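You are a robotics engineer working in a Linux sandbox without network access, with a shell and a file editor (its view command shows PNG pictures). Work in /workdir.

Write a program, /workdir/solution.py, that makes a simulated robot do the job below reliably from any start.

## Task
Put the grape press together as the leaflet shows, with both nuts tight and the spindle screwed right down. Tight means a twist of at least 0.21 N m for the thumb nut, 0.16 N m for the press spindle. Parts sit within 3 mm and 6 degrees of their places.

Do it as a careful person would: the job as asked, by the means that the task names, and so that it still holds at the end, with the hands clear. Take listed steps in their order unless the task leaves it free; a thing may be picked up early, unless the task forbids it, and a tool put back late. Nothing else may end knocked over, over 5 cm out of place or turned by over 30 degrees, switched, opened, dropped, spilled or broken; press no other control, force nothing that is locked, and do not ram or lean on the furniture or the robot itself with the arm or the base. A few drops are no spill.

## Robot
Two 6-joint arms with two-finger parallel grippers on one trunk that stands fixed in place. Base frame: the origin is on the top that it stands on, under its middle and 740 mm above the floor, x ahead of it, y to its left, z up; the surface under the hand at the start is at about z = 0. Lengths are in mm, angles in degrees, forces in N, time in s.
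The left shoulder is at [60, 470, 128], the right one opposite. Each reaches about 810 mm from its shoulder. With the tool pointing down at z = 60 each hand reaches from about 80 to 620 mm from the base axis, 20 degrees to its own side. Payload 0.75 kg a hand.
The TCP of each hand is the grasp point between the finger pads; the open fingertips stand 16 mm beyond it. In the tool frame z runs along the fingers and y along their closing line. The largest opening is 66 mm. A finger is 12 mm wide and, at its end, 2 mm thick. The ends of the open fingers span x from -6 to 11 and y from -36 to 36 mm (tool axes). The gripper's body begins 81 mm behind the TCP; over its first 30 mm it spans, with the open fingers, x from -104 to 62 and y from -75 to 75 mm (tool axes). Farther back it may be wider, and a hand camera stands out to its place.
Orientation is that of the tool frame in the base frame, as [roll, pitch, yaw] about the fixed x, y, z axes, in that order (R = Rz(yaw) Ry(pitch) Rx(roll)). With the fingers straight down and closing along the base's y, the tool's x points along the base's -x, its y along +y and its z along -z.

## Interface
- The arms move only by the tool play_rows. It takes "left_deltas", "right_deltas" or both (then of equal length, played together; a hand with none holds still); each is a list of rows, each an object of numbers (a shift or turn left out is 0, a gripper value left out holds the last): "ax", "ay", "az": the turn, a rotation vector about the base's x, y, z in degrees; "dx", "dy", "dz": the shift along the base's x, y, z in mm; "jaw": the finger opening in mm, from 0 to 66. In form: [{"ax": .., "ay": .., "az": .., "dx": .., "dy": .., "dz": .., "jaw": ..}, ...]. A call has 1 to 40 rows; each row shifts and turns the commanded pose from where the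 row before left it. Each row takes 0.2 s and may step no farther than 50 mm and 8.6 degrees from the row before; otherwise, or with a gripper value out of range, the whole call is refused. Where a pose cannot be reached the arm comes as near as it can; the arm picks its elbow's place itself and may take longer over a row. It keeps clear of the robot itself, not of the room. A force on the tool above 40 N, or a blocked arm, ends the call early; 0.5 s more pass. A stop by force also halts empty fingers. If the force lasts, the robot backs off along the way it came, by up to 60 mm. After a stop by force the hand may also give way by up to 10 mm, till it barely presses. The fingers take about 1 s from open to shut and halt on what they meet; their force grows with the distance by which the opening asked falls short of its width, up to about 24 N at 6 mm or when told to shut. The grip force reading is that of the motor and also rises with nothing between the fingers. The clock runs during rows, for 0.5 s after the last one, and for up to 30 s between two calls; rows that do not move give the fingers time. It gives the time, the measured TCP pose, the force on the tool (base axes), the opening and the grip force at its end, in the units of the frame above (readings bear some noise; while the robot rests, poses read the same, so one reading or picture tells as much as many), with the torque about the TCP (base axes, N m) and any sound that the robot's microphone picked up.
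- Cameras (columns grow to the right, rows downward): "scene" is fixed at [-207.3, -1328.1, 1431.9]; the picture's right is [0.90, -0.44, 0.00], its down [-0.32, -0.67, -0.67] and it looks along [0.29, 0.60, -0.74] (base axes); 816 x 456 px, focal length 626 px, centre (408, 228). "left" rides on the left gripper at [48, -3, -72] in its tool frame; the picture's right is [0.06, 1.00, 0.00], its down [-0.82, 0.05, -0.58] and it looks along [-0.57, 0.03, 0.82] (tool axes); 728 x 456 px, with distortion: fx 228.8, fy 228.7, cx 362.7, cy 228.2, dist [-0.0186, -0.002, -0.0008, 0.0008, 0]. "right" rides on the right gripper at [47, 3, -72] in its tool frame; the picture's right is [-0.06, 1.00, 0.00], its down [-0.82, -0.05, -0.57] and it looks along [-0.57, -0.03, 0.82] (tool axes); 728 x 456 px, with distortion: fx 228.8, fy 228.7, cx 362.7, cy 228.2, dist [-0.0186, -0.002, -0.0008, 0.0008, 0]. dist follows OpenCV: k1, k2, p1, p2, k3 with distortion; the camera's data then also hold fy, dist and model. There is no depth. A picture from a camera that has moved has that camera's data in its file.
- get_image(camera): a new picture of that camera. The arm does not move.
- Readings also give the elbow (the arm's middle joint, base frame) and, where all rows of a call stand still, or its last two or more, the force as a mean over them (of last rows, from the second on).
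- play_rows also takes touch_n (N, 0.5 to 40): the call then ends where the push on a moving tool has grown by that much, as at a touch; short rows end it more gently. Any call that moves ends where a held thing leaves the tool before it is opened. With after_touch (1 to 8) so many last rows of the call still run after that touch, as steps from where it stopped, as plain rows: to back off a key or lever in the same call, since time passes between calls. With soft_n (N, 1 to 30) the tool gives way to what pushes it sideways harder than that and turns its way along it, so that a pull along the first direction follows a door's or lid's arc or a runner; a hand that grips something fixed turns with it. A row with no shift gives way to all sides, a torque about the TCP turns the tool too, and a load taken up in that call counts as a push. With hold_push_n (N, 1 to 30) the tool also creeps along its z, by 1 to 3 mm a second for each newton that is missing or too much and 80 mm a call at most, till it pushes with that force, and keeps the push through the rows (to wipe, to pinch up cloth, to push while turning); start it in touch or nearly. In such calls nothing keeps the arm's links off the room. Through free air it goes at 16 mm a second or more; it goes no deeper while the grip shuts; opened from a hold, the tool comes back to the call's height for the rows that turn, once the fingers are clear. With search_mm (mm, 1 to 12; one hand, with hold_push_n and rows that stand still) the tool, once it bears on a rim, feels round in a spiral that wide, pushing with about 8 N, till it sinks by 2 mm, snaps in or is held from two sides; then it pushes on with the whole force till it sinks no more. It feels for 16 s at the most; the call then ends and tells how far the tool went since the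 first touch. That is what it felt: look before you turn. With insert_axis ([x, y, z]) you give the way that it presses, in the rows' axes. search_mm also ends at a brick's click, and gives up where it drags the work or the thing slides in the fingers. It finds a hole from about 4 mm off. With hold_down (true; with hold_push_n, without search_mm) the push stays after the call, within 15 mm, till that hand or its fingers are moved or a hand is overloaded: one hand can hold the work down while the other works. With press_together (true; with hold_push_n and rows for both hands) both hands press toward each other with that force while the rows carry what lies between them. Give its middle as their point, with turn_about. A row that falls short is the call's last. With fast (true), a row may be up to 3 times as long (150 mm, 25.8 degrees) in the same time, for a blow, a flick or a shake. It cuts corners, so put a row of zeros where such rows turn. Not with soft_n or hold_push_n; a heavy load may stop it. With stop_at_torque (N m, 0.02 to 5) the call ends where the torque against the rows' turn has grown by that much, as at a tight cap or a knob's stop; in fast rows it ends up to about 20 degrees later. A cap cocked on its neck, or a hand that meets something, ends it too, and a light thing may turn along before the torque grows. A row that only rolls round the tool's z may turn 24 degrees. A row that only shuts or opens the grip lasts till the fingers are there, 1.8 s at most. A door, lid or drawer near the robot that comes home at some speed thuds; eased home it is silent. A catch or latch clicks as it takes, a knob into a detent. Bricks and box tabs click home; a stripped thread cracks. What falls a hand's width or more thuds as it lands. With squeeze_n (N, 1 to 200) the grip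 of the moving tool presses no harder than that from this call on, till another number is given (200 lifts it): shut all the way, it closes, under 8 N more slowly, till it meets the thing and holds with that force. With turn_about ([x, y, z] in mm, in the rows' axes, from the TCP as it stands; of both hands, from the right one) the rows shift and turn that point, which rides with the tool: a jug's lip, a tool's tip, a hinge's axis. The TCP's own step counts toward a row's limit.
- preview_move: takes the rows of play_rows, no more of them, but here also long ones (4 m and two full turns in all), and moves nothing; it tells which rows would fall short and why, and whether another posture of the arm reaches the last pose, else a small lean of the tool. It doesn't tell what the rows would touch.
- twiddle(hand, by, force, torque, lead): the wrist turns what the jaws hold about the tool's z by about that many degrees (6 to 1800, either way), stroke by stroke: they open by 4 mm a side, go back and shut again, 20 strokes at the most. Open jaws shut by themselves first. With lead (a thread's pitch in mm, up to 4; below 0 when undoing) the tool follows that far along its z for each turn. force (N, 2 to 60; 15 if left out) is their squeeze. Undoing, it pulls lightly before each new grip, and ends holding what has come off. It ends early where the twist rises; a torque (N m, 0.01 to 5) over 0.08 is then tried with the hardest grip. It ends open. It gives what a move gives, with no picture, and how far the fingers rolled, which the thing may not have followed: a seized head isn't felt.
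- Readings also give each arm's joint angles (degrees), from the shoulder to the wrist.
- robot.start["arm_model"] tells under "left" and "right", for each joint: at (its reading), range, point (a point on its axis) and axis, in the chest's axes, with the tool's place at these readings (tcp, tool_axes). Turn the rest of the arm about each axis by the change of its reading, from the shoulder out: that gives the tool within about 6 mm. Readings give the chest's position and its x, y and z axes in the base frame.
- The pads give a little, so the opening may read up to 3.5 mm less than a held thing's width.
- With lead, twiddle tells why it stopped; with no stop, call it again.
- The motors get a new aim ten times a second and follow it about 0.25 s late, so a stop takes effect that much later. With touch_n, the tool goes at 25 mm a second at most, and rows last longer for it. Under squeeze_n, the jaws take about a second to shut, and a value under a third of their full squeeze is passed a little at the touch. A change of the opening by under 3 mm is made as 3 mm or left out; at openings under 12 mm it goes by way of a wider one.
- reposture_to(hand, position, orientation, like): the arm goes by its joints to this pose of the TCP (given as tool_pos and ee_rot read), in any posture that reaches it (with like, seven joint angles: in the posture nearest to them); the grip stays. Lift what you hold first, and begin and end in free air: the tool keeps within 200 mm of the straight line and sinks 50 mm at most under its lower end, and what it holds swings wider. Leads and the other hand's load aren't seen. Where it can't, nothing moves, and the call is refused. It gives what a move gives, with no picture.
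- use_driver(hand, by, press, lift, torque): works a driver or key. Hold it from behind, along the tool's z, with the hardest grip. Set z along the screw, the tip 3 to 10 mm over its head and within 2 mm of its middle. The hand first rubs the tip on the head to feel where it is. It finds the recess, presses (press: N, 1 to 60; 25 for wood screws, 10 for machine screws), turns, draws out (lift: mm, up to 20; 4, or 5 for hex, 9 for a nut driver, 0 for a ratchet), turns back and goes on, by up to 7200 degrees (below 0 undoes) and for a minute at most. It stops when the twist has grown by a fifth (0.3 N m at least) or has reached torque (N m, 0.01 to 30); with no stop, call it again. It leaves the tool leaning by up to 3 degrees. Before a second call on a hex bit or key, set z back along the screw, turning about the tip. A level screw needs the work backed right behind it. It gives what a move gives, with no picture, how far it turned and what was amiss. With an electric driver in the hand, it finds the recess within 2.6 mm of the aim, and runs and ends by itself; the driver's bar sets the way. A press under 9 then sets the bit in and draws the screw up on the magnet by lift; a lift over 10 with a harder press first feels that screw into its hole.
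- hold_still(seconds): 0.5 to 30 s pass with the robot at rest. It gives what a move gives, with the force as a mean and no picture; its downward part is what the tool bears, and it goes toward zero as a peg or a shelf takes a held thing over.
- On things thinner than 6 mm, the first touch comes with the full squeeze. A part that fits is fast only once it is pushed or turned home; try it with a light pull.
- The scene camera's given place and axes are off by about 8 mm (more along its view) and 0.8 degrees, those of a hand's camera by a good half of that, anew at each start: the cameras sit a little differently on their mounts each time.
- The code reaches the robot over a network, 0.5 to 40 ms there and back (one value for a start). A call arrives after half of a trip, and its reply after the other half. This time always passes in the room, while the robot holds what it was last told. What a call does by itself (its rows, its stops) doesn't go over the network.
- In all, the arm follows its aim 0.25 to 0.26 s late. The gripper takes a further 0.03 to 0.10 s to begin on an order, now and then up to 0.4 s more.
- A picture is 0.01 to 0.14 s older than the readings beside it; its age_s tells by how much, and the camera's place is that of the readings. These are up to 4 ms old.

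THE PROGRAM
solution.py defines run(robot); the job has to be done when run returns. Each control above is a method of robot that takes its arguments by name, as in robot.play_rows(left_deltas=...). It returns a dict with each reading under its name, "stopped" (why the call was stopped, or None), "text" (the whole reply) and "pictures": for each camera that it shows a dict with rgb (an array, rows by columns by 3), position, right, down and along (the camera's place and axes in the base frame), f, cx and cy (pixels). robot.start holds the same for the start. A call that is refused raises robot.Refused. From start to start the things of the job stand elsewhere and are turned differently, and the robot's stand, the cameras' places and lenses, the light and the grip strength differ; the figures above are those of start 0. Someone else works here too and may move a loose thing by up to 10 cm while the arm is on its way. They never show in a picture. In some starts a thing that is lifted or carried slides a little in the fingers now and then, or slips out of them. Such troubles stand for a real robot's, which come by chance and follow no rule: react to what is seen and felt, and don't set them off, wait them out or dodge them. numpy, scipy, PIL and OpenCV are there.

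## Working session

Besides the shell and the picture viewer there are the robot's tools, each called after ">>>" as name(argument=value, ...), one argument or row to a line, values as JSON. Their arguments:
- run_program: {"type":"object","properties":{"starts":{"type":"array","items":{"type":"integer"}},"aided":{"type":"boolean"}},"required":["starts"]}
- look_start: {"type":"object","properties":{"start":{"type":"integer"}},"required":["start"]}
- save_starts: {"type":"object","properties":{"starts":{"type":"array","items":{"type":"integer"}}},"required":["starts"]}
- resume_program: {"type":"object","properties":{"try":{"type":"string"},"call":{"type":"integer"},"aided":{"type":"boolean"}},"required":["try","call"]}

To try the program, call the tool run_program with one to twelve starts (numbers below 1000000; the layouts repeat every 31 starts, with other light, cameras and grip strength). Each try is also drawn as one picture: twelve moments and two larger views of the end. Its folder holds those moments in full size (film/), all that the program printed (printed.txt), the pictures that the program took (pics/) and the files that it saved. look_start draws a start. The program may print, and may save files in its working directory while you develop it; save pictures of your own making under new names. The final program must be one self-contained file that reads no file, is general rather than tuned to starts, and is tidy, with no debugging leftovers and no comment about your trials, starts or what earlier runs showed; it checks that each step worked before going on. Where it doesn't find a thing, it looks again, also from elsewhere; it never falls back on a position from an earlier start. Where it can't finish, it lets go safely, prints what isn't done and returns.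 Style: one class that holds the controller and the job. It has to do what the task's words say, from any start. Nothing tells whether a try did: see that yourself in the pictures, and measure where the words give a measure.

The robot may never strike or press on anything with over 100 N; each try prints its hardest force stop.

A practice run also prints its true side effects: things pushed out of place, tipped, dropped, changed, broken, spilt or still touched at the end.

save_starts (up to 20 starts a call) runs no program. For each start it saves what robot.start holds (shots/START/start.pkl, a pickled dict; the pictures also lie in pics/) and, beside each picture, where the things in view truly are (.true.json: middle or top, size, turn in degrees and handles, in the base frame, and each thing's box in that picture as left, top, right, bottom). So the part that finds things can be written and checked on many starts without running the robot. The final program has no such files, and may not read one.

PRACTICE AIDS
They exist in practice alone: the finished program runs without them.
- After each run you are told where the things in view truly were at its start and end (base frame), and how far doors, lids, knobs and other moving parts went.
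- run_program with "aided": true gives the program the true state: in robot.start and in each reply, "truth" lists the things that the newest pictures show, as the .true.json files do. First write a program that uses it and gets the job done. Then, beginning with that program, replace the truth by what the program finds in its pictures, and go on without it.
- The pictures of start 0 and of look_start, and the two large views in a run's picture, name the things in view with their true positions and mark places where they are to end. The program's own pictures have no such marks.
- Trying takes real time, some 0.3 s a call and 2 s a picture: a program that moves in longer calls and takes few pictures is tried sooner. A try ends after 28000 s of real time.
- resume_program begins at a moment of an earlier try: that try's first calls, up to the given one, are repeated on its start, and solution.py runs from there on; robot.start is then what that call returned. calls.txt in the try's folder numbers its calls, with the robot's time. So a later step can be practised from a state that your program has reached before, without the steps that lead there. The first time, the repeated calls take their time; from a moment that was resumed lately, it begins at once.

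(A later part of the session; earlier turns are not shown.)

```bash
cd /workdir/src; cat e_hand.py f_move.py
```

```text
# ---------------------------------------------------------------- the hand and its grasps
# Balls are rows of a centre and a radius.

PAD = np.array([3.5, 0, 10])   # the middle of the pads in the tool frame
WIDE = 66.0
FINGER_SECTIONS = np.array([(-70, -22, 22, 9, 28), (-45, -30, 28, 6, 25), (-20, -15, 17, 3, 16), (0, -7, 12.5, 1, 8),
                            (16, -2, 9.5, 0, 2.2)])   # at each z: from x, to x, from y, to y
BODY = np.array([(x, y, -92, 13) for x in (-17, 17) for y in range(-68, 69, 17)]
                + [(x, y, -104, 21) for x in (-50, -72, -94) for y in (-12, 12)]
                + [(52, 0, -86, 17), (62, 0, -108, 24), (-45, 0, -135, 32), (0, 0, -135, 45), (0, 0, -190, 42)], float)
FOREARM_BALLS = np.array([(x, 0, 0, 36) for x in range(0, 300, 40)], float)
ROBOT = [drum(52, (0, 900))] + [solid for side in (-1, 1) for solid in (
    drum(108, (0, 25), shift(60, side * 470)), drum(68, (0, 165), shift(60, side * 470)))]


@cache
def hand_balls(gap):
    balls = []
    for z in (16, 10, 3, -5, -14, -24, -35, -46, -58, -70):
        x0, x1, y0, y1 = (np.interp(z, FINGER_SECTIONS[:, 0], column) for column in FINGER_SECTIONS.T[1:])
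        balls += [(x, side * (gap / 2 + y), z, 0)
                  for x, y, side in product(np.linspace(x0, x1, 2 + int((x1 - x0) / 14)), (y0, y1), (-1, 1))]
    return np.vstack([balls, BODY])


def skin(solids):
    """Balls of no radius along the solids' outer lines."""
    balls = []
    for pose, (x, y, z), bore in solids:
        edges = [circle(x, height)[::2] for height in np.linspace(-z, z, 2 + int(z / 7))] if bore is not None else [
            rectangle(x, y, -z)[::2], rectangle(x, y, z)[::2], uprights(x, y, (-z, z))[::4]]
        balls.append(carry(pose, np.vstack(edges)[:, :3]))
    return np.pad(np.vstack(balls), ((0, 0), (0, 1)))


def room(poses, balls, solids, table=True):
    """For each pose, how far the balls that ride on it are from the solids and from the table."""
    points = carry(poses, balls[:, :3])
    nearest = gaps(points.reshape(-1, 3), solids).reshape(points.shape[:-1])
    return ((np.minimum(nearest, points[..., 2]) if table else nearest) - balls[:, 3]).min(-1)


def grasp(point, width, yaw=0, lean=0, roll=0, cost=0.0):
    """The pads' middle at a point of a part, with the hand leaning about the closing line and rolled across it."""
    return Record(pose=shift(*point) @ pointing(yaw, lean) @ about(0, roll) @ shift(*-PAD), width=width, lean=lean,
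                  cost=cost + abs(lean) / 20 + (lean < 0) * 0.3)


def leaning(x, y, tips, width, leans, yaw=0, cost=0.0):
    """Grasps whose fingertips reach down to the height tips."""
    return [grasp((x, y, tips + 6 * (np.cos(np.radians(lean)) + np.sin(np.radians(abs(lean))))), width, yaw, lean, cost=cost)
            for lean in leans]


LEANS = (0, 10, 20, 30, 42, -12, -24, -36, -46)
STAVE.grasps = (leaning(0, 0, 71, 12, LEANS[:8]) + leaning(0, 0, 78, 12, (0, 10), cost=1.5)
                + leaning(0, 0, 73, 28, LEANS[:8], 90, cost=1.0))
DRAIN.grasps = leaning(0, 0, 16, 17, LEANS)
PLATE.grasps = leaning(0, 0, 60, 34, LEANS)
HOOP.grasps = leaning(0, 74.6, 3, 19, LEANS) + leaning(0, -74.6, 3, 19, LEANS)
BEAM.grasps = leaning(0, 0, 4, 31, LEANS)
NUT.grasps = leaning(0, 0, 2.5, 31, LEANS) + leaning(0, 0, 2.5, 31, (3, 6), cost=3)
SPINDLE.grasps = [grasp((0, -26, BAR_HEIGHT), 9, yaw, lean, roll, cost=(yaw < 0) * 0.7)
                  for yaw, lean, roll in product((90, -90), (0, 20, -20), (-115, -90, -66, -52, 52, 66, 90, 115))]
BAR_GRASP = grasp((0, 0, BAR_HEIGHT - 2), 26, 90)


def alike(own, pose):
    """The poses in which a shape looks just as it does in this one."""
    return pose @ about(2, np.arange(0, 360, own.period or 15))


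def camera_on(target, distance, turn):
    """The tool pose with this turn from which the camera sees the target well above the fingers."""
    return shift(*(target - carry(turn, np.array([48, 0, -72]) + distance * np.array([-0.12, 0, 1])))) @ turn


def target(base, seat, depth, steepest=90):
    """A place for a part: its seat on a base (None: the table), how deep it enters and how far the hand may lean."""
    return Record(base=base, seat=seat, depth=depth, steepest=steepest)


def seat_of(place):
    return place.seat if place.base is None else place.base.pose @ place.seat


# Views of the pan for the calibration: swing, lean and roll of the hand, and the camera's distance.
PAN_VIEWS = ((0, 15, 0, 330), (-40, 25, 60, 330), (0, 15, 120, 310), (0, 35, 0, 360), (40, 25, -60, 330), (0, 15, -120, 310),
             (0, 0, -20, 290), (60, 25, 0, 340), (-60, 25, 20, 340), (0, 10, 75, 300), (0, 10, -75, 300), (0, 25, 0, 420))


class Setback(Exception):
    """A step went wrong; it may be tried again."""


STOCK = (("right", "rack", FULL_RACK), ("right", "pressing plate", PLATE), ("right", "drain board", DRAIN),
         ("right", "block", BLOCK), ("right", "spindle", LYING_SPINDLE), ("left", "rack", FULL_RACK), ("left", "hoop", HOOP),
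         ("left", "beam", BEAM), ("left", "thumb nut", NUT), ("left", "thumb nut", NUT))


class Assembler:
    """Drives both arms, keeps track of the things on the table and does the job."""

    def __init__(self, robot):
        self.robot, self.random = robot, np.random.default_rng(1)
        self.things, self.pan, self.done = [], None, []
        self.unknown = [box((100, 800), (-700, 700), (0, 195)), box((640, 900), (-450, 450), (0, 270))]   # yet to be seen
        self.arms = {side: Record(side=side, outward=np.sign(pose[1, 3]), calibration=np.zeros(21), bias=np.zeros(6),
                                  aim=None, sure=False, held=None, grip=None, parked=False)
                     for side, pose in SHOULDER.items()}
        self.sense(robot.start)
        for arm in self.arms.values():
            picture = robot.start["pictures"][arm.side]
            camera = frame(picture["position"])
            camera[:3, :3] = Rotation.from_matrix(np.c_[picture["right"], picture["down"], picture["along"]]).as_matrix()
            arm.mount = inverse(links(arm.side, arm.joints)[2]) @ camera

    # ------------------------------------------------------------ moving

    def sense(self, reply):
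        for side, arm in self.arms.items():
            reading = frame(reply[f"{side}_tool_pos"])
            reading[:3, :3] = Rotation.from_euler("xyz", reply[f"{side}_ee_rot"], degrees=True).as_matrix()
            arm.joints, arm.gap = solve(side, reading), reply[f"{side}_finger_gap"]
        return reply

    def tool(self, arm, joints=None):
        return true_links(arm.side, arm.joints if joints is None else joints, arm.calibration)[2]

    def posture(self, arm, tool, give=0.0, point=PAD):
        """The joints that put the tool at this pose, or None. To reach it, it may lean by give about its point."""
        spot = carry(tool, point)
        outward = shift(*spot) @ about(2, heading(spot - SHOULDER[arm.side][:3, 3]))
        for lean in np.linspace(0, give, int(np.ceil(give / 2)) + 1):
            joints = solve(arm.side, shift(*-arm.calibration[12:15]) @ outward @ about(1, -lean) @ inverse(outward) @ tool)
            joints -= joint_errors(joints, arm.calibration)
            if joint_room(arm.side, joints) >= 0:
                return joints
        return None

    def take_aim(self, arm):
        """Makes the commanded pose known again, by commanding the one that the arm is in. For free air only."""
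        aim = np.clip(arm.joints + arm.bias, JOINT_LOW[arm.side], JOINT_HIGH[arm.side])
        pose = links(arm.side, aim)[2]
        try:
            self.sense(self.robot.reposture_to(hand=arm.side, position=pose[:3, 3].tolist(), orientation=Rotation.from_matrix(
                pose[:3, :3]).as_euler("xyz", degrees=True).tolist()))
        except self.robot.Refused:
            arm.aim = aim if arm.aim is None else arm.aim
        else:
            arm.aim, arm.sure = aim, True

    def send(self, arm, aims, **options):
        """Commands the joints to these aims, one a row; tells whether the rows ran to their end."""
        rows = []
        for aim in aims:
            row = row_between(*links(arm.side, [arm.aim, aim])[2])
            parts = int(max(length(np.reshape(list(row.values()), (2, 3))) / (49, 8.5))) + 1
            rows += [{name: value / parts for name, value in row.items()}] * parts
            arm.aim = aim
        for first in range(0, len(rows), 40):
            reply = self.sense(self.robot.play_rows(**{f"{arm.side}_deltas": rows[first:first + 40]}, **options))
            if reply["stopped"] or "out of reach" in reply["text"]:
                arm.aim, arm.sure = arm.joints.copy(), False
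                return False
        return True

    def play(self, arm, path, learn=False, **options):
        """Takes the joints along a path. Each joint's aim leads it by its friction and by its sag."""
        resting, aims, stirred = arm.joints.copy(), [arm.aim], np.zeros(6, bool)
        for joints in path:
            go = np.abs(joints - resting) > SMALLEST_TURN
            aims.append(np.where(go, joints + arm.bias + np.sign(joints - resting) * FRICTION_BAND, aims[-1]))
            resting[go], stirred = joints[go], stirred | go
        ran = self.send(arm, aims[1:], **options)
        if ran and learn:
            arm.bias = np.clip(arm.bias + 0.7 * stirred * np.clip(resting - arm.joints, -1, 1), -3.5, 3.5)
        return ran

    def relax(self, arm):
        """Stops pressing on what the hand touches."""
        self.send(arm, [arm.joints + arm.bias])

    def paced(self, arm, start, goal, step):
        """The shares of a way, one for each row, at so many mm a row, with a gentle start and end."""
        tools = links(arm.side, np.linspace(start, goal, 9))[2]
        moves = twist(inverse(tools[:-1]) @ tools[1:])
        count = int(np.ceil(max(length(moves[:, :3]).sum() / step, length(moves[:, 3:]).sum() / 7, 1)))
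        if count < 3:
            return np.linspace(0, 1, count + 1)[1:]
        return np.r_[np.linspace(0.5 / count, 1 - 0.5 / count, count), 1 - 0.12 / count, 1]

    def glide(self, arm, goal, step=12.0):
        """Moves the tool in a straight line to these joints."""
        ends = links(arm.side, [arm.joints, goal])[2]
        return self.play(arm, [solve(arm.side, between(*ends, share)) for share in self.paced(arm, arm.joints, goal, step)])

    def spare_wrist(self, arm, joints, point, slack):
        """The joints, but with wrist joints left alone that are within slack, since they move in jerks.

        The first three joints make up for it at the tool's point."""
        spared = np.where((np.abs(joints - arm.joints) < slack) & (np.arange(6) > 2), arm.joints, joints)
        for _ in range(3):
            spots = carry(self.tool(arm, spared + 0.01 * np.eye(4, 6, -1)), point)
            spared[:3] += np.linalg.solve((spots[1:] - spots[0]).T / 0.01, carry(self.tool(arm, joints), point) - spots[0])
        return spared if joint_room(arm.side, spared) > -0.6 else joints

    def settle(self, arm, joints, tolerance=1.5, point=PAD):
        for _ in range(4):
            goal = self.spare_wrist(arm, joints, point, 1.0)
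            if (goal[3:] == arm.joints[3:]).all() and length(
                    carry(self.tool(arm, goal), point) - carry(self.tool(arm), point)) < tolerance:
                break
            self.play(arm, [goal], learn=True)

    def set_jaw(self, arm, opening, **options):
        if abs(opening - arm.gap) > 2:
            self.sense(self.robot.play_rows(**{f"{arm.side}_deltas": [{"jaw": float(opening)}]}, **options))

    # ------------------------------------------------------------ keeping clear

    def solids(self, without=()):
        return [solid for thing in self.things if all(thing is not other for other in without)
                for solid in placed(thing.pose, thing.shape.solids)]

    def obstacles(self, arm, without=()):
        """All but the table that the arm has to keep clear of. The wall on the left stands beyond the parts."""
        wall = max([590] + [carry(thing.pose, thing.shape.edges[:, :3])[:, 1].max() + 45 for thing in self.things])
        return (self.solids([*without, arm.held]) + ROBOT + self.unknown + [box((-400, 1200), (wall, 1000), (0, 1200))])

    def other_arm(self, arm):
        other = next(other for other in self.arms.values() if other is not arm)
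        elbow, _, tool = true_links(other.side, other.joints, other.calibration)
        return [box((-40, 340), (-40, 40), (-40, 40), elbow), box((-115, 75), (-82, 82), (-190, 16), tool)]

    def clearance(self, arm, joints, solids):
        elbow, _, tool = true_links(arm.side, joints, arm.calibration)
        balls = hand_balls(round(arm.gap))
        if arm.held:
            balls = np.vstack([balls, skin(placed(arm.grip, arm.held.shape.solids))])
        return np.minimum(room(tool, balls, solids), room(elbow, FOREARM_BALLS, solids))

    def route(self, arm, goal):
        """Postures through which the arm gets to these joints with room to spare, or None."""
        solids, start = self.obstacles(arm) + self.other_arm(arm), arm.joints
        ends = self.tool(arm, np.array([start, goal]))[:, :3, 3]
        spare = self.clearance(arm, np.array([start, goal]), solids) - 1.5
        checked = {}

        def free(a, b):
            if (key := (a.tobytes(), b.tobytes())) not in checked:
                path = np.linspace(a, b, len(self.paced(arm, a, b, 14)) * 3 // 2 + 2)
                away = length(self.tool(arm, path)[:, None, :3, 3] - ends)
                needed = np.minimum((spare + 0.2 * away).min(1), 24)
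                checked[key] = all((self.clearance(arm, path[k::4], solids) >= needed[k::4]).all() for k in (2, 0, 1, 3)
                                   if k < len(path))
            return checked[key]

        def raised(joints, angle):
            return np.clip(joints + angle * np.array([0, -1, 0, 0, 0.5, 0]), JOINT_LOW[arm.side], JOINT_HIGH[arm.side])

        def detours():
            for up, down in sorted(product((0, 6, 12, 20, 30, 42), repeat=2), key=sum):
                yield [raised(joints, angle) for joints, angle in ((start, up), (goal, down)) if angle]
            for _ in range(150):
                yield [raised(joints + self.random.normal(size=6) * (6, 6, 12, 0, 10, 15), self.random.uniform(0, 35))
                       for joints in (start, goal)]

        for vias in detours():
            stops = [start, *vias, goal]
            legs = list(zip(stops, stops[1:]))
            if all(free(a, b) for a, b in legs[::2] + legs[1::2]):
                return stops
        return None

    def travel(self, arm, goal):
        """Goes through free air to these joints, after the other arm has made way."""
        for other in self.arms.values():
            if other is not arm and not other.parked:
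                self.park(other)
        if not arm.sure:
            self.take_aim(arm)
        stops = self.route(arm, goal)
        if stops is None:
            raise Setback("no free way for the arm")
        arm.parked = False
        if not self.play(arm, [a + share * (b - a) for a, b in zip(stops, stops[1:]) for share in self.paced(arm, a, b, 32)]):
            raise Setback("the arm was stopped on its way")

    def park(self, arm):
        arm.parked = True
        try:
            self.travel(arm, self.posture(arm, shift(290, 420 * arm.outward, 300) @ pointing(-15 * arm.outward)))
        except Setback:
            arm.parked = False
            raise
        arm.parked = True
```

```bash
cd /workdir/src; cat g_look.py h_handle.py
```

```text
    # ------------------------------------------------------------ seeing

    def snap(self, arm):
        picture = self.robot.get_image(camera=arm.side)["pictures"][arm.side]
        return Record(arm=arm, picture=picture, joints=arm.joints, gap=arm.gap)

    def view(self, shot):
        arm, tool = shot.arm, self.tool(shot.arm, shot.joints)
        return make_view(shot.picture, tool @ arm.mount @ frame(arm.calibration[15:18], arm.calibration[18:]), tool, shot.gap)

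    def vantage(self, arm, target, distance, swing=0, lean=0, roll=0):
        """Joints from which the camera sees the target, as near to the asked side, lean and roll as can be."""
        facing = heading(np.subtract(target[:2], SHOULDER[arm.side][:2, 3])) + swing
        solids = self.obstacles(arm)
        trials = product((0, 10, -10, 20, -20, 32, -32, 44), (0, 45, -45, 90, -90), (0, 40, 80, 130))
        for more, turn, back in sorted(trials, key=lambda trial: np.abs(trial) @ (1, 0.2, 0.3)):
            joints = self.posture(arm, camera_on(target, distance + back, pointing(facing + turn, lean + more) @ about(2, roll)))
            if joints is not None and self.clearance(arm, joints, solids) > 25:
                return joints
        raise Setback("no place to look from")

    def look_at(self, arm, target, distance, **stance):
        self.travel(arm, self.vantage(arm, np.array(target, float), distance, **stance))
        return self.snap(arm)

    def survey(self, arm, y):
        """Pictures of a strip of the table on this arm's side."""
        shots = []
        for x in (90, 260, 430, 590):
            with suppress(Setback):
                swing = -heading((x - 60, arm.outward * (y - 470)))
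                shots.append(self.look_at(arm, (x, arm.outward * y, 0), 400, swing=swing, lean=(x - 260) / 20))
        return shots

    def calibrate(self, shots):
        """Works out how the arms and their cameras are truly bent, from the fingertips and from views of the pan."""
        mounts, sightings, pan = {side: arm.mount for side, arm in self.arms.items()}, [], None

        def learn(shot):
            nonlocal pan
            view, known = self.view(shot), sum(side == shot.arm.side for side, *_ in sightings) > 3
            guesses = [pan] if known else likely_places(view, PAN, 3 if pan is None else 1)
            if pan is not None:
                guesses = [shift(*guess[:3, 3]) @ level(shift(*-pan[:3, 3]) @ pan) for guess in guesses]
            result = max((best_fit(view, PAN, guess, (40, 40, 30, 6, 6, 10), 20) for guess in guesses), key=merit, default=NO_FIT)
            if result.match < 0.58 or result.share < 0.45:
                return False
            sightings.append((shot.arm.side, shot.joints, *sighting(view, result)))
            calibrations, pan = calibrated(mounts, sightings)
            for side, arm in self.arms.items():
                arm.calibration = calibrations[side]
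            return True

        for arm in self.arms.values():
            best = NO_FIT
            for shot in (shot for shot in shots if shot.arm is arm and best.match < 0.85):
                view = self.view(shot)
                view.free[:] = True
                result = best_fit(view, finger_shape(shot.gap), self.tool(arm, shot.joints), (6, 6, 6, 0.3, 0.3, 0.3), 60, enough=0.9)
                if result.match > best.match:
                    best, seen = result, sighting(view, result)
            if best.match > 0.5:
                sightings.append((arm.side, None, *seen))
        for arm in self.arms.values():
            good = 0
            for swing, lean, roll, distance in PAN_VIEWS:
                with suppress(Setback):
                    middle = (340, -30) if pan is None else pan[:2, 3]
                    good += learn(self.look_at(arm, (*middle, RING_TOP), distance, swing=swing, lean=lean, roll=roll))
                if good == 8:
                    break
            if good < 4:
                raise Setback("the pan was not found")
        self.pan = self.add("pan", PAN, pan)

    def add(self, name, own, pose, base=None):
        self.things.append(Record(name=name, shape=own, pose=pose, base=base, firm=base is not None, rest=np.eye(4)))
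        return self.things[-1]

    def relocate(self, thing, pose):
        """Moves a thing in the mind, with all that stands on it."""
        change = pose @ inverse(thing.pose)
        for member in self.things:
            if member is thing or member.base is thing:
                member.pose = change @ member.pose

    def observe(self, view, thing, doubt=3.0, tries=4):
        """Fits a thing that stands on the table, with all that is firm on it; tells whether it was seen."""
        members = [member for member in self.things if member is thing or member.base is thing and member.firm]
        ground = thing.pose @ inverse(thing.rest)
        own = joined([(member.shape, inverse(ground) @ member.pose) for member in members])
        tipping = 5.0 if thing.shape is SPINDLE else 0.7
        result = best_fit(view, own, level(ground), (doubt, doubt, 2.5, tipping, tipping, doubt / 2), tries, self.solids(members))
        if result.match < (0.42 if thing.shape is SPINDLE else 0.52) or result.share < 0.12:
            return False
        self.relocate(thing, result.pose @ thing.rest)
        return True

    def candidates(self, shots, own, others):
        results = [best_fit(view, own, guess, (15, 15, 3, 1, 1, 10), 3, others)
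                   for view in map(self.view, shots) for guess in likely_places(view, own, 3, others)]
        chosen = []
        for result in sorted(results, key=merit, reverse=True):
            if merit(result) > 0.25 and all(apart(result.pose, other.pose) > 20 for other in chosen):
                chosen.append(result)
        return chosen

    def find(self, arm, own, without=(), near=None):
        """Finds a shape on the table and makes sure of it from close by; gives its pose.

        It tries the last survey first, or the place near, and then looks from elsewhere."""
        others, sure = self.solids(without), 0.5 if own is LYING_SPINDLE else 0.62
        distance = 240 + 0.6 * np.ptp(own.edges[:, :3], axis=0).max()
        for stage in ("near", 330, 140, 520) if near is not None else ("known", 140, 520, 330):
            if stage == "near":
                shots = [self.look_at(arm, (*near[:2, 3], 0), 380)]
            else:
                shots = arm.shots if stage == "known" else self.survey(arm, stage)
            for candidate in self.candidates(shots, own, others)[:3]:
                with suppress(Setback):
                    view = self.view(self.look_at(arm, carry(candidate.pose, (0, 0, own.patch[1])), distance))
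                    guesses = [candidate.pose] + [guess for guess in likely_places(view, own, 3, others)
                                                  if apart(guess, candidate.pose) < 60]
                    result = max((best_fit(view, own, guess, (10, 10, 3, 2, 2, 10), 5, others) for guess in guesses), key=merit)
                    if merit(result) > sure and abs(result.pose[2, 3]) < 9:
                        return result.pose
        return None

    # ------------------------------------------------------------ planning a grasp

    def headroom(self, thing, pose, depth):
        """How far a thing has to be over this pose to be well clear of all around it."""
        rises = np.arange(depth + 18, depth + 130, 8.0)
        free = room(np.array([shift(z=rise) @ pose for rise in rises]), skin(thing.shape.solids), self.solids([thing])) > 14
        return rises[free.argmax()] if free.any() else rises[-1]

    def effort(self, arm, tool, width, depth, rise, solids):
        """How awkward it is to have the tool here, to draw it back and to lift it; infinite if it cannot be done."""
        poses = [tool, shift(z=depth + 8) @ tool, tool @ shift(z=-30), shift(z=rise) @ tool]
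        postures = []
        for pose, give in zip(poses, (0, 0, 4, (rise - depth) / 7)):
            postures.append(self.posture(arm, pose, give))
            if postures[-1] is None:
                return np.inf
        balls, postures = hand_balls(width + 8), np.array(postures)
        poses = np.array(poses + [tool @ shift(z=-15), shift(z=rise / 2) @ tool])
        space = min(room(poses, balls, solids, table=False).min(), room(tool, balls[balls[:, 2] < -20], []),
                    room(links(arm.side, postures)[0], FOREARM_BALLS, solids).min() - 8)
        if space < 1.5 or room(tool, balls, []) < 0:
            return np.inf
        strain = max(0, 14 - joint_room(arm.side, postures[:2]).min()) / 6 + abs(postures[0, 3]) / 60 + abs(postures[0, 5]) / 200
        return strain + max(0, 10 - space) / 2.5

    def efforts(self, thing, pose, depth=0.0, steepest=90, arms=None):
        """For each arm and grasp that can have the thing at this pose: the least effort and the thing's turn for it."""
        table, rise = {}, self.headroom(thing, pose, depth)
        for arm in arms or self.arms.values():
            solids = self.obstacles(arm, [thing])
            solids = [solid for solid in solids if gaps(pose[None, :3, 3], [solid], 400)[0] < 400]
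            for number, hold in enumerate(thing.shape.grasps if apart(pose, SHOULDER[arm.side]) < 860 else ()):
                if abs(hold.lean) <= steepest:
                    turns = np.arange(0, 360, thing.shape.period or 15)
                    costs = [self.effort(arm, pose @ about(2, turn) @ hold.pose, hold.width, depth, rise, solids) for turn in turns]
                    if min(costs) < np.inf:
                        table[arm.side, number] = min(costs) + hold.cost / 2, turns[np.argmin(costs)]
        return table

    def pair(self, thing, picks, places, place):
        """The easiest way to take the thing to a place with one grasp, or None."""
        key = min(picks.keys() & places.keys(), key=lambda key: picks[key][0] + places[key][0], default=None)
        if key is None:
            return None
        hold, (first, turn), (second, final) = thing.shape.grasps[key[1]], picks[key], places[key]
        return Record(arm=self.arms[key[0]], thing=thing, hold=about(2, turn) @ hold.pose, width=hold.width, cost=first + second,
                      place=target(place.base, place.seat @ about(2, final - turn), place.depth), placing=second)

    def picks(self, thing):
        return self.efforts(thing, thing.pose, 0 if thing.base is None else 22)

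    def places(self, thing, place):
        return self.efforts(thing, seat_of(place), place.depth, place.steepest)

    def stopover(self, thing, picks, places, place):
        """A plan that sets the thing down on the table where a second grasp can take it on to its place."""
        rest = SPINDLE_REST if thing.shape is SPINDLE else np.eye(4)
        yaws = np.arange(0, 360 if thing.shape is SPINDLE else thing.shape.period or 1, 45)
        sides = {side for side, _ in picks} | {side for side, _ in places}
        spots = [(x, y) for x, y in product(range(170, 520, 30), range(-450, 451, 30))
                 if all(280 < length(np.subtract((x, y), SHOULDER[side][:2, 3])) < 680 for side in sides if len(sides) > 1)]
        poses = np.array([shift(x, y) @ about(2, yaw) @ rest for (x, y), yaw in product(spots, yaws)])
        space = room(poses, skin(thing.shape.solids)[::3], self.solids([thing]) + ROBOT, table=False)
        reach = np.max([np.abs(length(poses[:, :2, 3] - SHOULDER[side][:2, 3]) - 420) for side in sides], axis=0)
        order = np.argsort(reach / 6 - np.minimum(space, 60) + self.random.uniform(0, 15, len(poses)))
        plans = []
        for pose in poses[order[space[order] > 22][:40]]:
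            there = self.efforts(thing, pose, arms=[self.arms[side] for side in sides])
            first, second = self.pair(thing, picks, there, target(None, pose, 0)), self.pair(thing, there, places, place)
            if first and second:
                first.cost += second.cost
                plans.append(first)
            if len(plans) == 4:
                break
        return min(plans, key=lambda plan: plan.cost, default=None)

    # ------------------------------------------------------------ taking hold and letting go

    def inspect(self, arm, thing, tool):
        """Looks at a thing from just behind where the tool is or will be; tells whether the thing is there."""
        spot, turn, solids = carry(tool, PAD), shift(*-tool[:3, 3]) @ tool, self.obstacles(arm)
        for distance in np.arange(140, 260, 20) + 0.25 * np.ptp(thing.shape.edges[:, :3], axis=0).max():
            joints = self.posture(arm, camera_on(spot, distance, turn), 14)
            if joints is not None and self.clearance(arm, joints, solids) > 14:
                break
        else:
            joints = self.vantage(arm, spot, 220)
        self.travel(arm, joints)
        view = self.view(self.snap(arm))
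        if thing.base is None:
            return self.observe(view, thing, 8, 10)
        if not self.observe(view, thing.base, 3 if thing.base is self.pan else 8, 8) and thing.base is not self.pan:
            return False
        result = best_fit(view, thing.shape, thing.pose, (1, 1, 3, 2, 2, 2), 8, self.solids([thing]))
        if result.match > 0.45:
            thing.pose = result.pose
        return result.match > 0.45

    def backed_off(self, arm, tool, thing):
        """The joints with the tool drawn back along itself till the fingers are clear of the thing."""
        poses = np.array([tool @ shift(z=-back) for back in range(20, 70, 6)])
        free = room(poses, hand_balls(round(arm.gap)), placed(thing.pose, thing.shape.solids), table=False) > 11
        for pose in poses[free.argmax() if free.any() else -1::-1]:
            if (joints := self.posture(arm, pose, 10)) is not None:
                return joints
        raise Setback("the hand cannot draw back")

    def reach_for(self, arm, thing, hold, width):
        """Puts the open fingers round the thing."""
        tool, solids = thing.pose @ hold, self.obstacles(arm, [thing])
        opening = next((width + more for more in (18, 14, 11) if room(tool, hand_balls(width + more), solids, table=False) > 4
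                        and room(tool, hand_balls(width + more), []) > 0.5), width + 8)
        goal = self.posture(arm, tool, 3)
        if goal is None:
            raise Setback(f"the {thing.name} is out of reach")
        self.set_jaw(arm, opening)
        before = self.backed_off(arm, tool, thing)
        self.travel(arm, before)
        self.settle(arm, before, 2.0)
        self.glide(arm, goal, 8)
        self.settle(arm, goal, 1.3)
        if length(carry(self.tool(arm), PAD) - carry(tool, PAD)) > 4.5:
            self.glide(arm, before)
            raise Setback(f"the fingers did not get round the {thing.name}")
        return before

    def holds(self, arm):
        return arm.width - 5.5 < arm.gap < arm.width + 4

    def pick(self, plan):
        arm, thing, expected = plan.arm, plan.thing, plan.thing.pose
        if not self.inspect(arm, thing, thing.pose @ plan.hold):
            self.search(arm, thing)
            raise Setback(f"the {thing.name} was not where it had been")
        if apart(thing.pose, expected) > 20:
            raise Setback(f"the {thing.name} has moved")
        before = self.reach_for(arm, thing, plan.hold, plan.width)
        off = twist(shift(*-PAD) @ inverse(self.tool(arm)) @ thing.pose @ plan.hold @ shift(*PAD))
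        arm.width = plan.width
        self.relax(arm)
        self.set_jaw(arm, 0)
        if not self.holds(arm):
            self.set_jaw(arm, min(plan.width + 10, WIDE))
            self.glide(arm, before)
            raise Setback(f"the grip on the {thing.name} failed")
        rise = self.headroom(thing, thing.pose, 0 if thing.base is None else 22)
        off *= (1, 0, 1, thing.shape is SPINDLE, 1, 0)
        arm.grip = arm.first_grip = shift(*PAD) @ frame(off[:3], off[3:]) @ shift(*-PAD) @ inverse(plan.hold)
        arm.held, thing.base = thing, None
        start = self.tool(arm) @ arm.grip
        if not self.glide(arm, self.carrying(arm, start, rise, rise / 4), 9):
            raise Setback(f"the {thing.name} did not come free")

    def release(self, arm):
        thing = arm.held
        thing.pose = self.tool(arm) @ arm.grip
        self.relax(arm)
        self.set_jaw(arm, arm.width + 8)
        arm.held = None
        self.glide(arm, self.backed_off(arm, self.tool(arm), thing), 8)

    # ------------------------------------------------------------ putting a part in its place

    def carrying(self, arm, pose, height, give=3.0):
        """The joints that have the held thing so high over this pose."""
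        joints = self.posture(arm, shift(z=height) @ pose @ inverse(arm.grip), give, arm.grip[:3, 3])
        if joints is None:
            raise Setback(f"the place for the {arm.held.name} is out of reach")
        return joints

    def sight(self, arm, base):
        """Sees in one picture how the held thing sits in the fingers and where its base is."""
        if not self.holds(arm):
            raise Setback(f"the {arm.held.name} slipped out of the fingers")
        view, tool, thing = self.view(self.snap(arm)), self.tool(arm), arm.held
        spread = np.array((2, 0.8, 1.5, 5 if thing.shape is SPINDLE else 1.5, 3, 1.5))
        pivot = inverse(arm.first_grip) @ shift(*PAD)
        result = best_fit(view, thing.shape, tool @ arm.first_grip, spread, 4, pivot=pivot)
        if result.match < 0.62:
            slid = best_fit(view, thing.shape, tool @ arm.grip, spread * (3, 1, 4, 2, 3, 1), 25, pivot=pivot)
            if slid.match > result.match + 0.1:
                result, arm.first_grip = slid, inverse(tool) @ slid.pose
        if result.match > 0.35:
            arm.grip = inverse(tool) @ result.pose
        thing.pose = tool @ arm.grip
        if base is not None and not self.observe(view, base) and not self.observe(view, base, 10, 20):
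            return False
        return True

    def dip_per_mm(self, arm):
        return np.degrees(1 / apart(self.tool(arm) @ arm.grip, SHOULDER[arm.side]))

    def line_up(self, arm, joints):
        """Gets the held thing a few mm over where these joints have it, so that the shoulder alone can dip it there.

        Gives the joints at the end of that dip."""
        tip = arm.grip[:3, 3]
        for attempt in range(12):
            goal = self.spare_wrist(arm, joints, tip, 1.0 if attempt < 3 else 2.5)
            dipped, hover = arm.joints.copy(), goal.copy()
            dipped[1], height = goal[1], (goal[1] - arm.joints[1]) / self.dip_per_mm(arm)
            miss = apart(self.tool(arm, dipped) @ arm.grip, self.tool(arm, goal) @ arm.grip)
            if (goal[3:] == arm.joints[3:]).all() and miss < 0.45 + 0.04 * attempt and 1 < height < 14:
                break
            hover[1] = arm.joints[1] if 3 < height < 12 else goal[1] - 7 * self.dip_per_mm(arm)
            self.play(arm, [hover], learn=True)
        return goal

    def dip(self, arm, angle):
        goal = arm.joints.copy()
        goal[1] = angle
        return self.play(arm, np.linspace(arm.joints, goal, 5)[1:])

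    def height_over(self, arm, place):
        return (self.tool(arm) @ arm.grip)[2, 3] - seat_of(place)[2, 3]

    def enter(self, arm, place):
        """Lines the held thing up over its seat by sight and dips it, again and again, until it goes in."""
        for attempt in range(14):
            stray = self.random.normal(size=2) * np.clip(0.3 * (attempt - 1), 0, 1.5)
            for _ in range(3):
                before = self.tool(arm)
                self.sight(arm, place.base)
                goal = self.line_up(arm, self.carrying(arm, shift(*stray) @ seat_of(place), place.depth))
                change = twist(inverse(before @ arm.grip) @ self.tool(arm) @ arm.grip)
                if length(change[:2]) < 4 and length(change[3:]) < 2:
                    break
            for push in (7, 12):
                self.dip(arm, goal[1] + push * self.dip_per_mm(arm))
                if self.height_over(arm, place) < place.depth - 4.5:
                    return
            self.dip(arm, goal[1] - 7 * self.dip_per_mm(arm))
        raise Setback(f"the {arm.held.name} does not go in")

    def press_home(self, arm, place):
        for push in (3, 9):
            start = self.tool(arm) @ arm.grip
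            goal = self.carrying(arm, shift(*start[:2, 3] - seat_of(place)[:2, 3]) @ seat_of(place), -push, 6)
            self.glide(arm, self.spare_wrist(arm, goal, arm.grip[:3, 3], 1.2), 5)
            if self.height_over(arm, place) < 1.5:
                break

    def hover(self, arm, place):
        """Carries the held thing to just over its place."""
        rise = self.headroom(arm.held, seat_of(place), place.depth)
        give = (rise - place.depth) / 5 + 3
        self.travel(arm, self.carrying(arm, seat_of(place), rise, give))
        if not self.sight(arm, place.base):
            self.search(arm, place.base)
            raise Setback(f"the {place.base.name} was not where it had been")
        if rise > place.depth + 30:
            self.settle(arm, self.carrying(arm, seat_of(place), rise, give), 2.0, arm.grip[:3, 3])
        self.glide(arm, self.carrying(arm, seat_of(place), place.depth + 9, 5), 9)

    def put(self, arm, place):
        thing = arm.held
        self.hover(arm, place)
        if place.depth:
            self.enter(arm, place)
        self.press_home(arm, place)
        self.release(arm)
        thing.base, thing.firm, thing.pose = place.base, False, seat_of(place)
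        if place.base is None:
            thing.rest = inverse(level(place.seat @ inverse(thing.rest))) @ place.seat
```

```bash
cd /workdir/src; cat i_job.py x_dev.py s1.py build.sh
```

```text
    # ------------------------------------------------------------ the job

    def search(self, arm, thing):
        raise Setback("lost " + thing.name)

    def take_stock(self):
        """Clears the hands from the middle, calibrates the arms and finds all the parts."""
        for arm in self.arms.values():
            self.take_aim(arm)
            self.play(arm, np.linspace(arm.joints, arm.joints + (0, -7, 0, 0, 4, 0), 4)[1:])
        for arm in self.arms.values():
            arm.shots = self.survey(arm, 330)
        shots = [shot for arm in self.arms.values() for shot in arm.shots]
        self.calibrate(shots)
        leaflets = self.candidates(shots[2::4] + shots[3::4], LEAFLET, self.solids())
        self.unknown[0] = box((100, 800), (-700, 700), (0, 100))
        if leaflets and leaflets[0].match > 0.75:
            self.add("leaflet", LEAFLET, leaflets[0].pose)
            del self.unknown[1]
        for side, name, own in STOCK[::1]:
            pose = self.find(self.arms[side], own)
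            if pose is None:
                pose = self.find(self.arms["left" if side == "right" else "right"], own)
            if pose is None:
                raise Setback(f"the {name} was not found")
            if own is FULL_RACK:
                rack = self.add(name, RACK, pose)
                for slot in SLOTS:
                    self.add("stave", STAVE, pose @ slot, rack)
            elif own is LYING_SPINDLE:
                self.add(name, SPINDLE, pose @ SPINDLE_REST).rest = SPINDLE_REST
            else:
                self.add(name, own, pose)
        del self.unknown[0]

    def named(self, name):
        return [thing for thing in self.things if thing.name == name]

    def best_spot_for_pan(self):
        """Where to draw the pan so that upright hands reach its studs and its middle."""
        def margin(spots, reach):
            offsets = spots[:, None] - np.array([pose[:2, 3] for pose in SHOULDER.values()])
            inward = np.degrees(np.arctan2(np.abs(offsets[..., 1]), offsets[..., 0]))
            return np.minimum(reach - length(offsets), length(offsets) * np.sin(np.radians(74 - inward)))

        pan = level(self.pan.pose)
        spots = np.array(list(product(range(150, 440, 5), range(-150, 151, 5))) + [pan[:2, 3]], float)
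        margins = [margin(spots, 498).max(1), 625 - np.hypot(spots[:, 0] - 60, np.abs(spots[:, 1]) + 470)]
        margins += [margin(spots + side * POST_RADIUS * pan[:2, 0], 515).max(1) for side in (-1, 1)]
        balls, solids = skin(PAN.solids)[::2], self.solids([self.pan]) + ROBOT
        needed = min(room(pan, balls, solids, table=False) - 1, 10)
        for spot in spots[np.argsort(length(spots - pan[:2, 3]) / 40 - np.minimum(np.min(margins, axis=0), 12))]:
            way = (shift(*share * (spot - pan[:2, 3])) @ pan for share in np.linspace(1, 0, 10))
            if all(room(pose, balls, solids, table=False) > needed for pose in way):
                return spot

    def draw_pan(self, spot):
        """Draws the pan toward the spot with the shut fingertips inside its ring."""
        pan, way = level(self.pan.pose), spot - self.pan.pose[:2, 3]
        ahead = way / length(way)
        start, slide = shift(*pan[:2, 3] + 42 * ahead, RING_TOP - 7), way + 10 * ahead

        def effort(option):
            arm, turn = option
            tool = start @ turn @ shift(*-PAD)
            return (self.effort(arm, tool, -8, 0, 40, self.obstacles(arm)) + tilt(about(0, 180) @ turn) / 15
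                    + self.effort(arm, shift(*slide + 25 * ahead) @ tool, -8, 0, 40, self.obstacles(arm, [self.pan])))

        arm, turn = min(product(self.arms.values(), [pointing(yaw, lean) for yaw in range(0, 360, 15) for lean in (0, 12, 24)]),
                        key=effort)
        if effort((arm, turn)) == np.inf:
            raise Setback("no hand can draw the pan")
        tool = start @ turn @ shift(*-PAD)
        self.set_jaw(arm, 0)
        self.travel(arm, self.posture(arm, shift(z=40) @ tool, 6))
        self.glide(arm, self.posture(arm, tool))
        self.settle(arm, self.posture(arm, tool), 2.0)
        lead = 0.0
        for _ in range(3):
            goal = self.posture(arm, shift(*slide + lead * ahead) @ tool, 6)
            if goal is None or not self.glide(arm, goal, 7):
                break
            left = (carry(shift(*slide) @ tool, PAD) - carry(self.tool(arm), PAD))[:2] @ ahead
            lead = min(lead + left, 30)
            if left < 3:
                break
        self.relax(arm)
        drawn = (carry(self.tool(arm), PAD) - start[:3, 3])[:2]
        self.relocate(self.pan, shift(*drawn - 10 * ahead) @ pan)
        for offset in ((*drawn - 12 * ahead, 4), (*drawn - 12 * ahead, 40)):
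            self.glide(arm, self.posture(arm, shift(*offset) @ tool, 12))
        self.glide(arm, self.posture(arm, shift(*drawn - 12 * ahead, 130) @ tool, 30), 20)
        self.set_jaw(arm, WIDE)
        view = self.view(self.look_at(arm, carry(self.pan.pose, (0, 0, RING_TOP)), 300))
        guesses = [shift(*guess[:2, 3] - pan[:2, 3]) @ pan @ about(2, turn)
                   for guess in likely_places(view, PAN, 1) for turn in (0, -8, 8, -15, 15)]
        result = max((best_fit(view, PAN, guess, (10, 10, 3, 1, 1, 8), 4) for guess in guesses + [self.pan.pose]), key=merit)
        if merit(result) < 0.55:
            raise Setback("the pan was not seen again")
        self.relocate(self.pan, result.pose)

    def set_up_pan(self):
        for _ in range(4):
            spot = self.best_spot_for_pan()
            if length(spot - self.pan.pose[:2, 3]) < 8:
                break
            self.draw_pan(spot)

    def bring(self, thing, place):
        for _ in range(3):
            picks, places = self.picks(thing), self.places(thing, place)
            plan = self.pair(thing, picks, places, place) or self.stopover(thing, picks, places, place)
            if plan is None:
                raise Setback(f"no grasp takes the {thing.name} to its place")
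            self.pick(plan)
            if plan.place.base is not None:
                return plan
            self.put(plan.arm, plan.place)

    def fit_part(self, name, height, depth):
        thing = self.named(name)[0]
        plan = self.bring(thing, target(self.pan, shift(z=height), depth))
        self.put(plan.arm, plan.place)
        self.inspect(plan.arm, thing, self.tool(plan.arm))

    def next_stave(self):
        """The plan for the stave that had best go in next: the hard pockets first, with an eye to all the others."""
        staves = [stave for stave in self.named("stave") if stave.base is not self.pan]
        pockets = [target(self.pan, about(2, 30 * k) @ shift(POCKET_RADIUS, 0, FLOOR) @ about(2, 90), 20) for k in range(12)]
        pockets = [pocket for pocket in pockets if all(stave.base is not self.pan or apart(stave.pose, seat_of(pocket)) > 15
                                                       for stave in self.named("stave"))]
        picks, places = [self.picks(stave) for stave in staves], [self.places(staves[0], pocket) for pocket in pockets]
        plans = [[self.pair(stave, own, there, pocket) for there, pocket in zip(places, pockets)] for stave, own in zip(staves, picks)]
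        costs = [[plan.cost if plan else 40 for plan in row] for row in plans]
        chosen = [plans[row][column] for row, column in zip(*linear_sum_assignment(costs)) if plans[row][column]]
        if not chosen:
            return self.stopover(staves[0], picks[0], places[0], pockets[0])
        return max(chosen, key=lambda plan: 2 * plan.placing - plan.cost + 3 * (not plan.arm.parked)
                   + 6 * (abs(plan.place.seat[1, 3]) < 1))

    def fit_stave(self):
        plan = self.next_stave()
        self.pick(plan)
        self.put(plan.arm, plan.place)
        self.inspect(plan.arm, plan.thing, self.tool(plan.arm))


# ======== development harness
import pickle, time, traceback, sys, base64, zlib, io, os
np.set_printoptions(linewidth=200, suppress=True, precision=1)
LOG = open('log.txt', 'w')
def say(*a): print(*a, file=LOG, flush=True)
class Rec:
    def __init__(s, r, n=0): s.r = r; s.start = r.start; s.Refused = r.Refused; s.n = n; s.last = r.start; s.truth = {}
    def __getattr__(s, n):
        def f(**k):
            s.n += 1
            try: o = getattr(s.r, n)(**k)
            except s.r.Refused as e: say(s.n, n, 'REFUSED', e); raise
            if n != 'get_image':
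                s.last = o
                notes = [l for l in o['text'].split('\n') if not l.startswith(('left_', 'right_', 'time', 'chest', 'truth'))]
                if o.get('stopped') or n != 'play_rows' or any(w in o['text'] for w in ('reach', 'sound', 'hear')): say(s.n, n, o.get('stopped'), '|', ' '.join(notes)[:400])
            else: s.truth = o.get('truth')
            return o
        return f
SHAPES = {k: v for k, v in globals().items() if isinstance(v, Record) and hasattr(v, 'solids')}
class Pk(pickle.Pickler):
    def persistent_id(s, o): return next((k for k, v in SHAPES.items() if v is o), None)
class Up(pickle.Unpickler):
    def persistent_load(s, k): return SHAPES[k]
_best_fit = best_fit; FITS = []; CUR = Record(n=0)
def best_fit(view, own, guess, spread, tries, others=(), **k):
    r = _best_fit(view, own, guess, spread, tries, others, **k)
    name = next((k for k, v in SHAPES.items() if v is own), 'group')
    if r.pose is not None:
        FITS.append((view.n, own.edges[::1] if name == 'group' else None, name, view.pose, r.pose, r.match, guess))
        if CUR.n: say('    fit', view.n, name, f'{r.match:.2f}/{r.share:.2f}', 'd', twist(inverse(guess) @ r.pose), 'at', r.pose[:3, 3])
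    elif CUR.n: say('    fit', view.n, name, 'none')
    return r
class Dev(Assembler):
    def snap(s, arm):
        shot = super().snap(arm); shot.n = s.robot.n; p = shot.picture
        cv2.imwrite(f'v{shot.n}.png', p['rgb'][..., ::-1]); META[shot.n] = dict(pic={k: v for k, v in p.items() if k != 'rgb'}, side=arm.side, joints=shot.joints, gap=shot.gap, truth=s.robot.truth, grip=arm.grip if arm.held else None)
        return shot
    def view(s, shot):
        v = super().view(shot); v.n = shot.n
        if shot.n in META: META[shot.n].update(camera=v.pose, tool=s.tool(shot.arm, shot.joints))
        return v
    def mark(s, tag):
        for a in s.arms.values(): a.shots = []
        b = io.BytesIO(); Pk(b).dump({k: v for k, v in vars(s).items() if k != 'robot'}); open(f'state{s.robot.n}.pkl', 'wb').write(b.getvalue())
        say(f'== {tag} call {s.robot.n} t={s.robot.last["time"]:.0f} cpu={time.process_time():.0f}')
    def pick(s, p):
        say(s.robot.n, 'pick', p.thing.name, p.arm.side, 'at', p.thing.pose[:3, 3], 'w', p.width, 'tilt', round(180 - tilt(p.thing.pose @ p.hold)), 'cost', round(p.cost, 1), 'to', seat_of(p.place)[:3, 3])
        super().pick(p); say(s.robot.n, '  gap', p.arm.gap)
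    def line_up(s, arm, j):
        n = s.robot.n; g = super().line_up(arm, j); d = arm.joints.copy(); d[1] = g[1]
        say(s.robot.n, '  line_up', s.robot.n - n, 'calls; miss', (s.tool(arm, d) @ arm.grip - s.tool(arm, g) @ arm.grip)[:3, 3], 'ang', twist(s.tool(arm) @ inverse(s.tool(arm, j)))[3:], 'bias', arm.bias); return g
    def height_over(s, arm, p):
        h = super().height_over(arm, p); say(s.robot.n, f'  height {h:.1f} of {p.depth} off', (s.tool(arm) @ arm.grip - seat_of(p))[:2, 3], 'F', s.robot.last[arm.side + '_force'], 'gap', arm.gap); return h
META = {}
def run(robot):
    d = Dev(Rec(robot, RESUME))
    try:
        if STATE:
            vars(d).update(Up(io.BytesIO(zlib.decompress(base64.b64decode(STATE)))).load()); d.sense(robot.start); CUR.n = 1
        script(d)
    except Exception as e:
        say(traceback.format_exc()); print('FAILED', d.robot.n, repr(e))
    finally:
        pickle.dump((META, FITS), open('meta.pkl', 'wb')); d.mark('end')
def script(d):
    d.take_stock(); CUR.n=1
    for t in d.things: say(t.name, t.pose[:3,3], round(heading(t.pose[:,0])))
    for a in d.arms.values(): say(a.side, a.calibration)
    d.mark('stock')
    say('spot', d.best_spot_for_pan()); d.set_up_pan(); say('pan', d.pan.pose[:3,3], heading(d.pan.pose[:,0])); d.mark('pan')
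    d.fit_part('drain board', FLOOR, 20); d.mark('drain')
    for k in range(2): d.fit_stave(); d.mark('stave')
#!/bin/bash
# build.sh script.py [run_dir call]  -> development solution.py
cd /workdir/src
cat [a-i]_*.py x_dev.py > ../solution.py
if [ -n "$2" ]; then python -c "
import zlib,base64;print('RESUME=$3;STATE=',repr(base64.b64encode(zlib.compress(open('/workdir/runs/$2/state$3.pkl','rb').read())).decode()))" >> ../solution.py; else echo "RESUME=0;STATE=None" >> ../solution.py; fi
cat $1 >> ../solution.py; python -m py_compile ../solution.py
```

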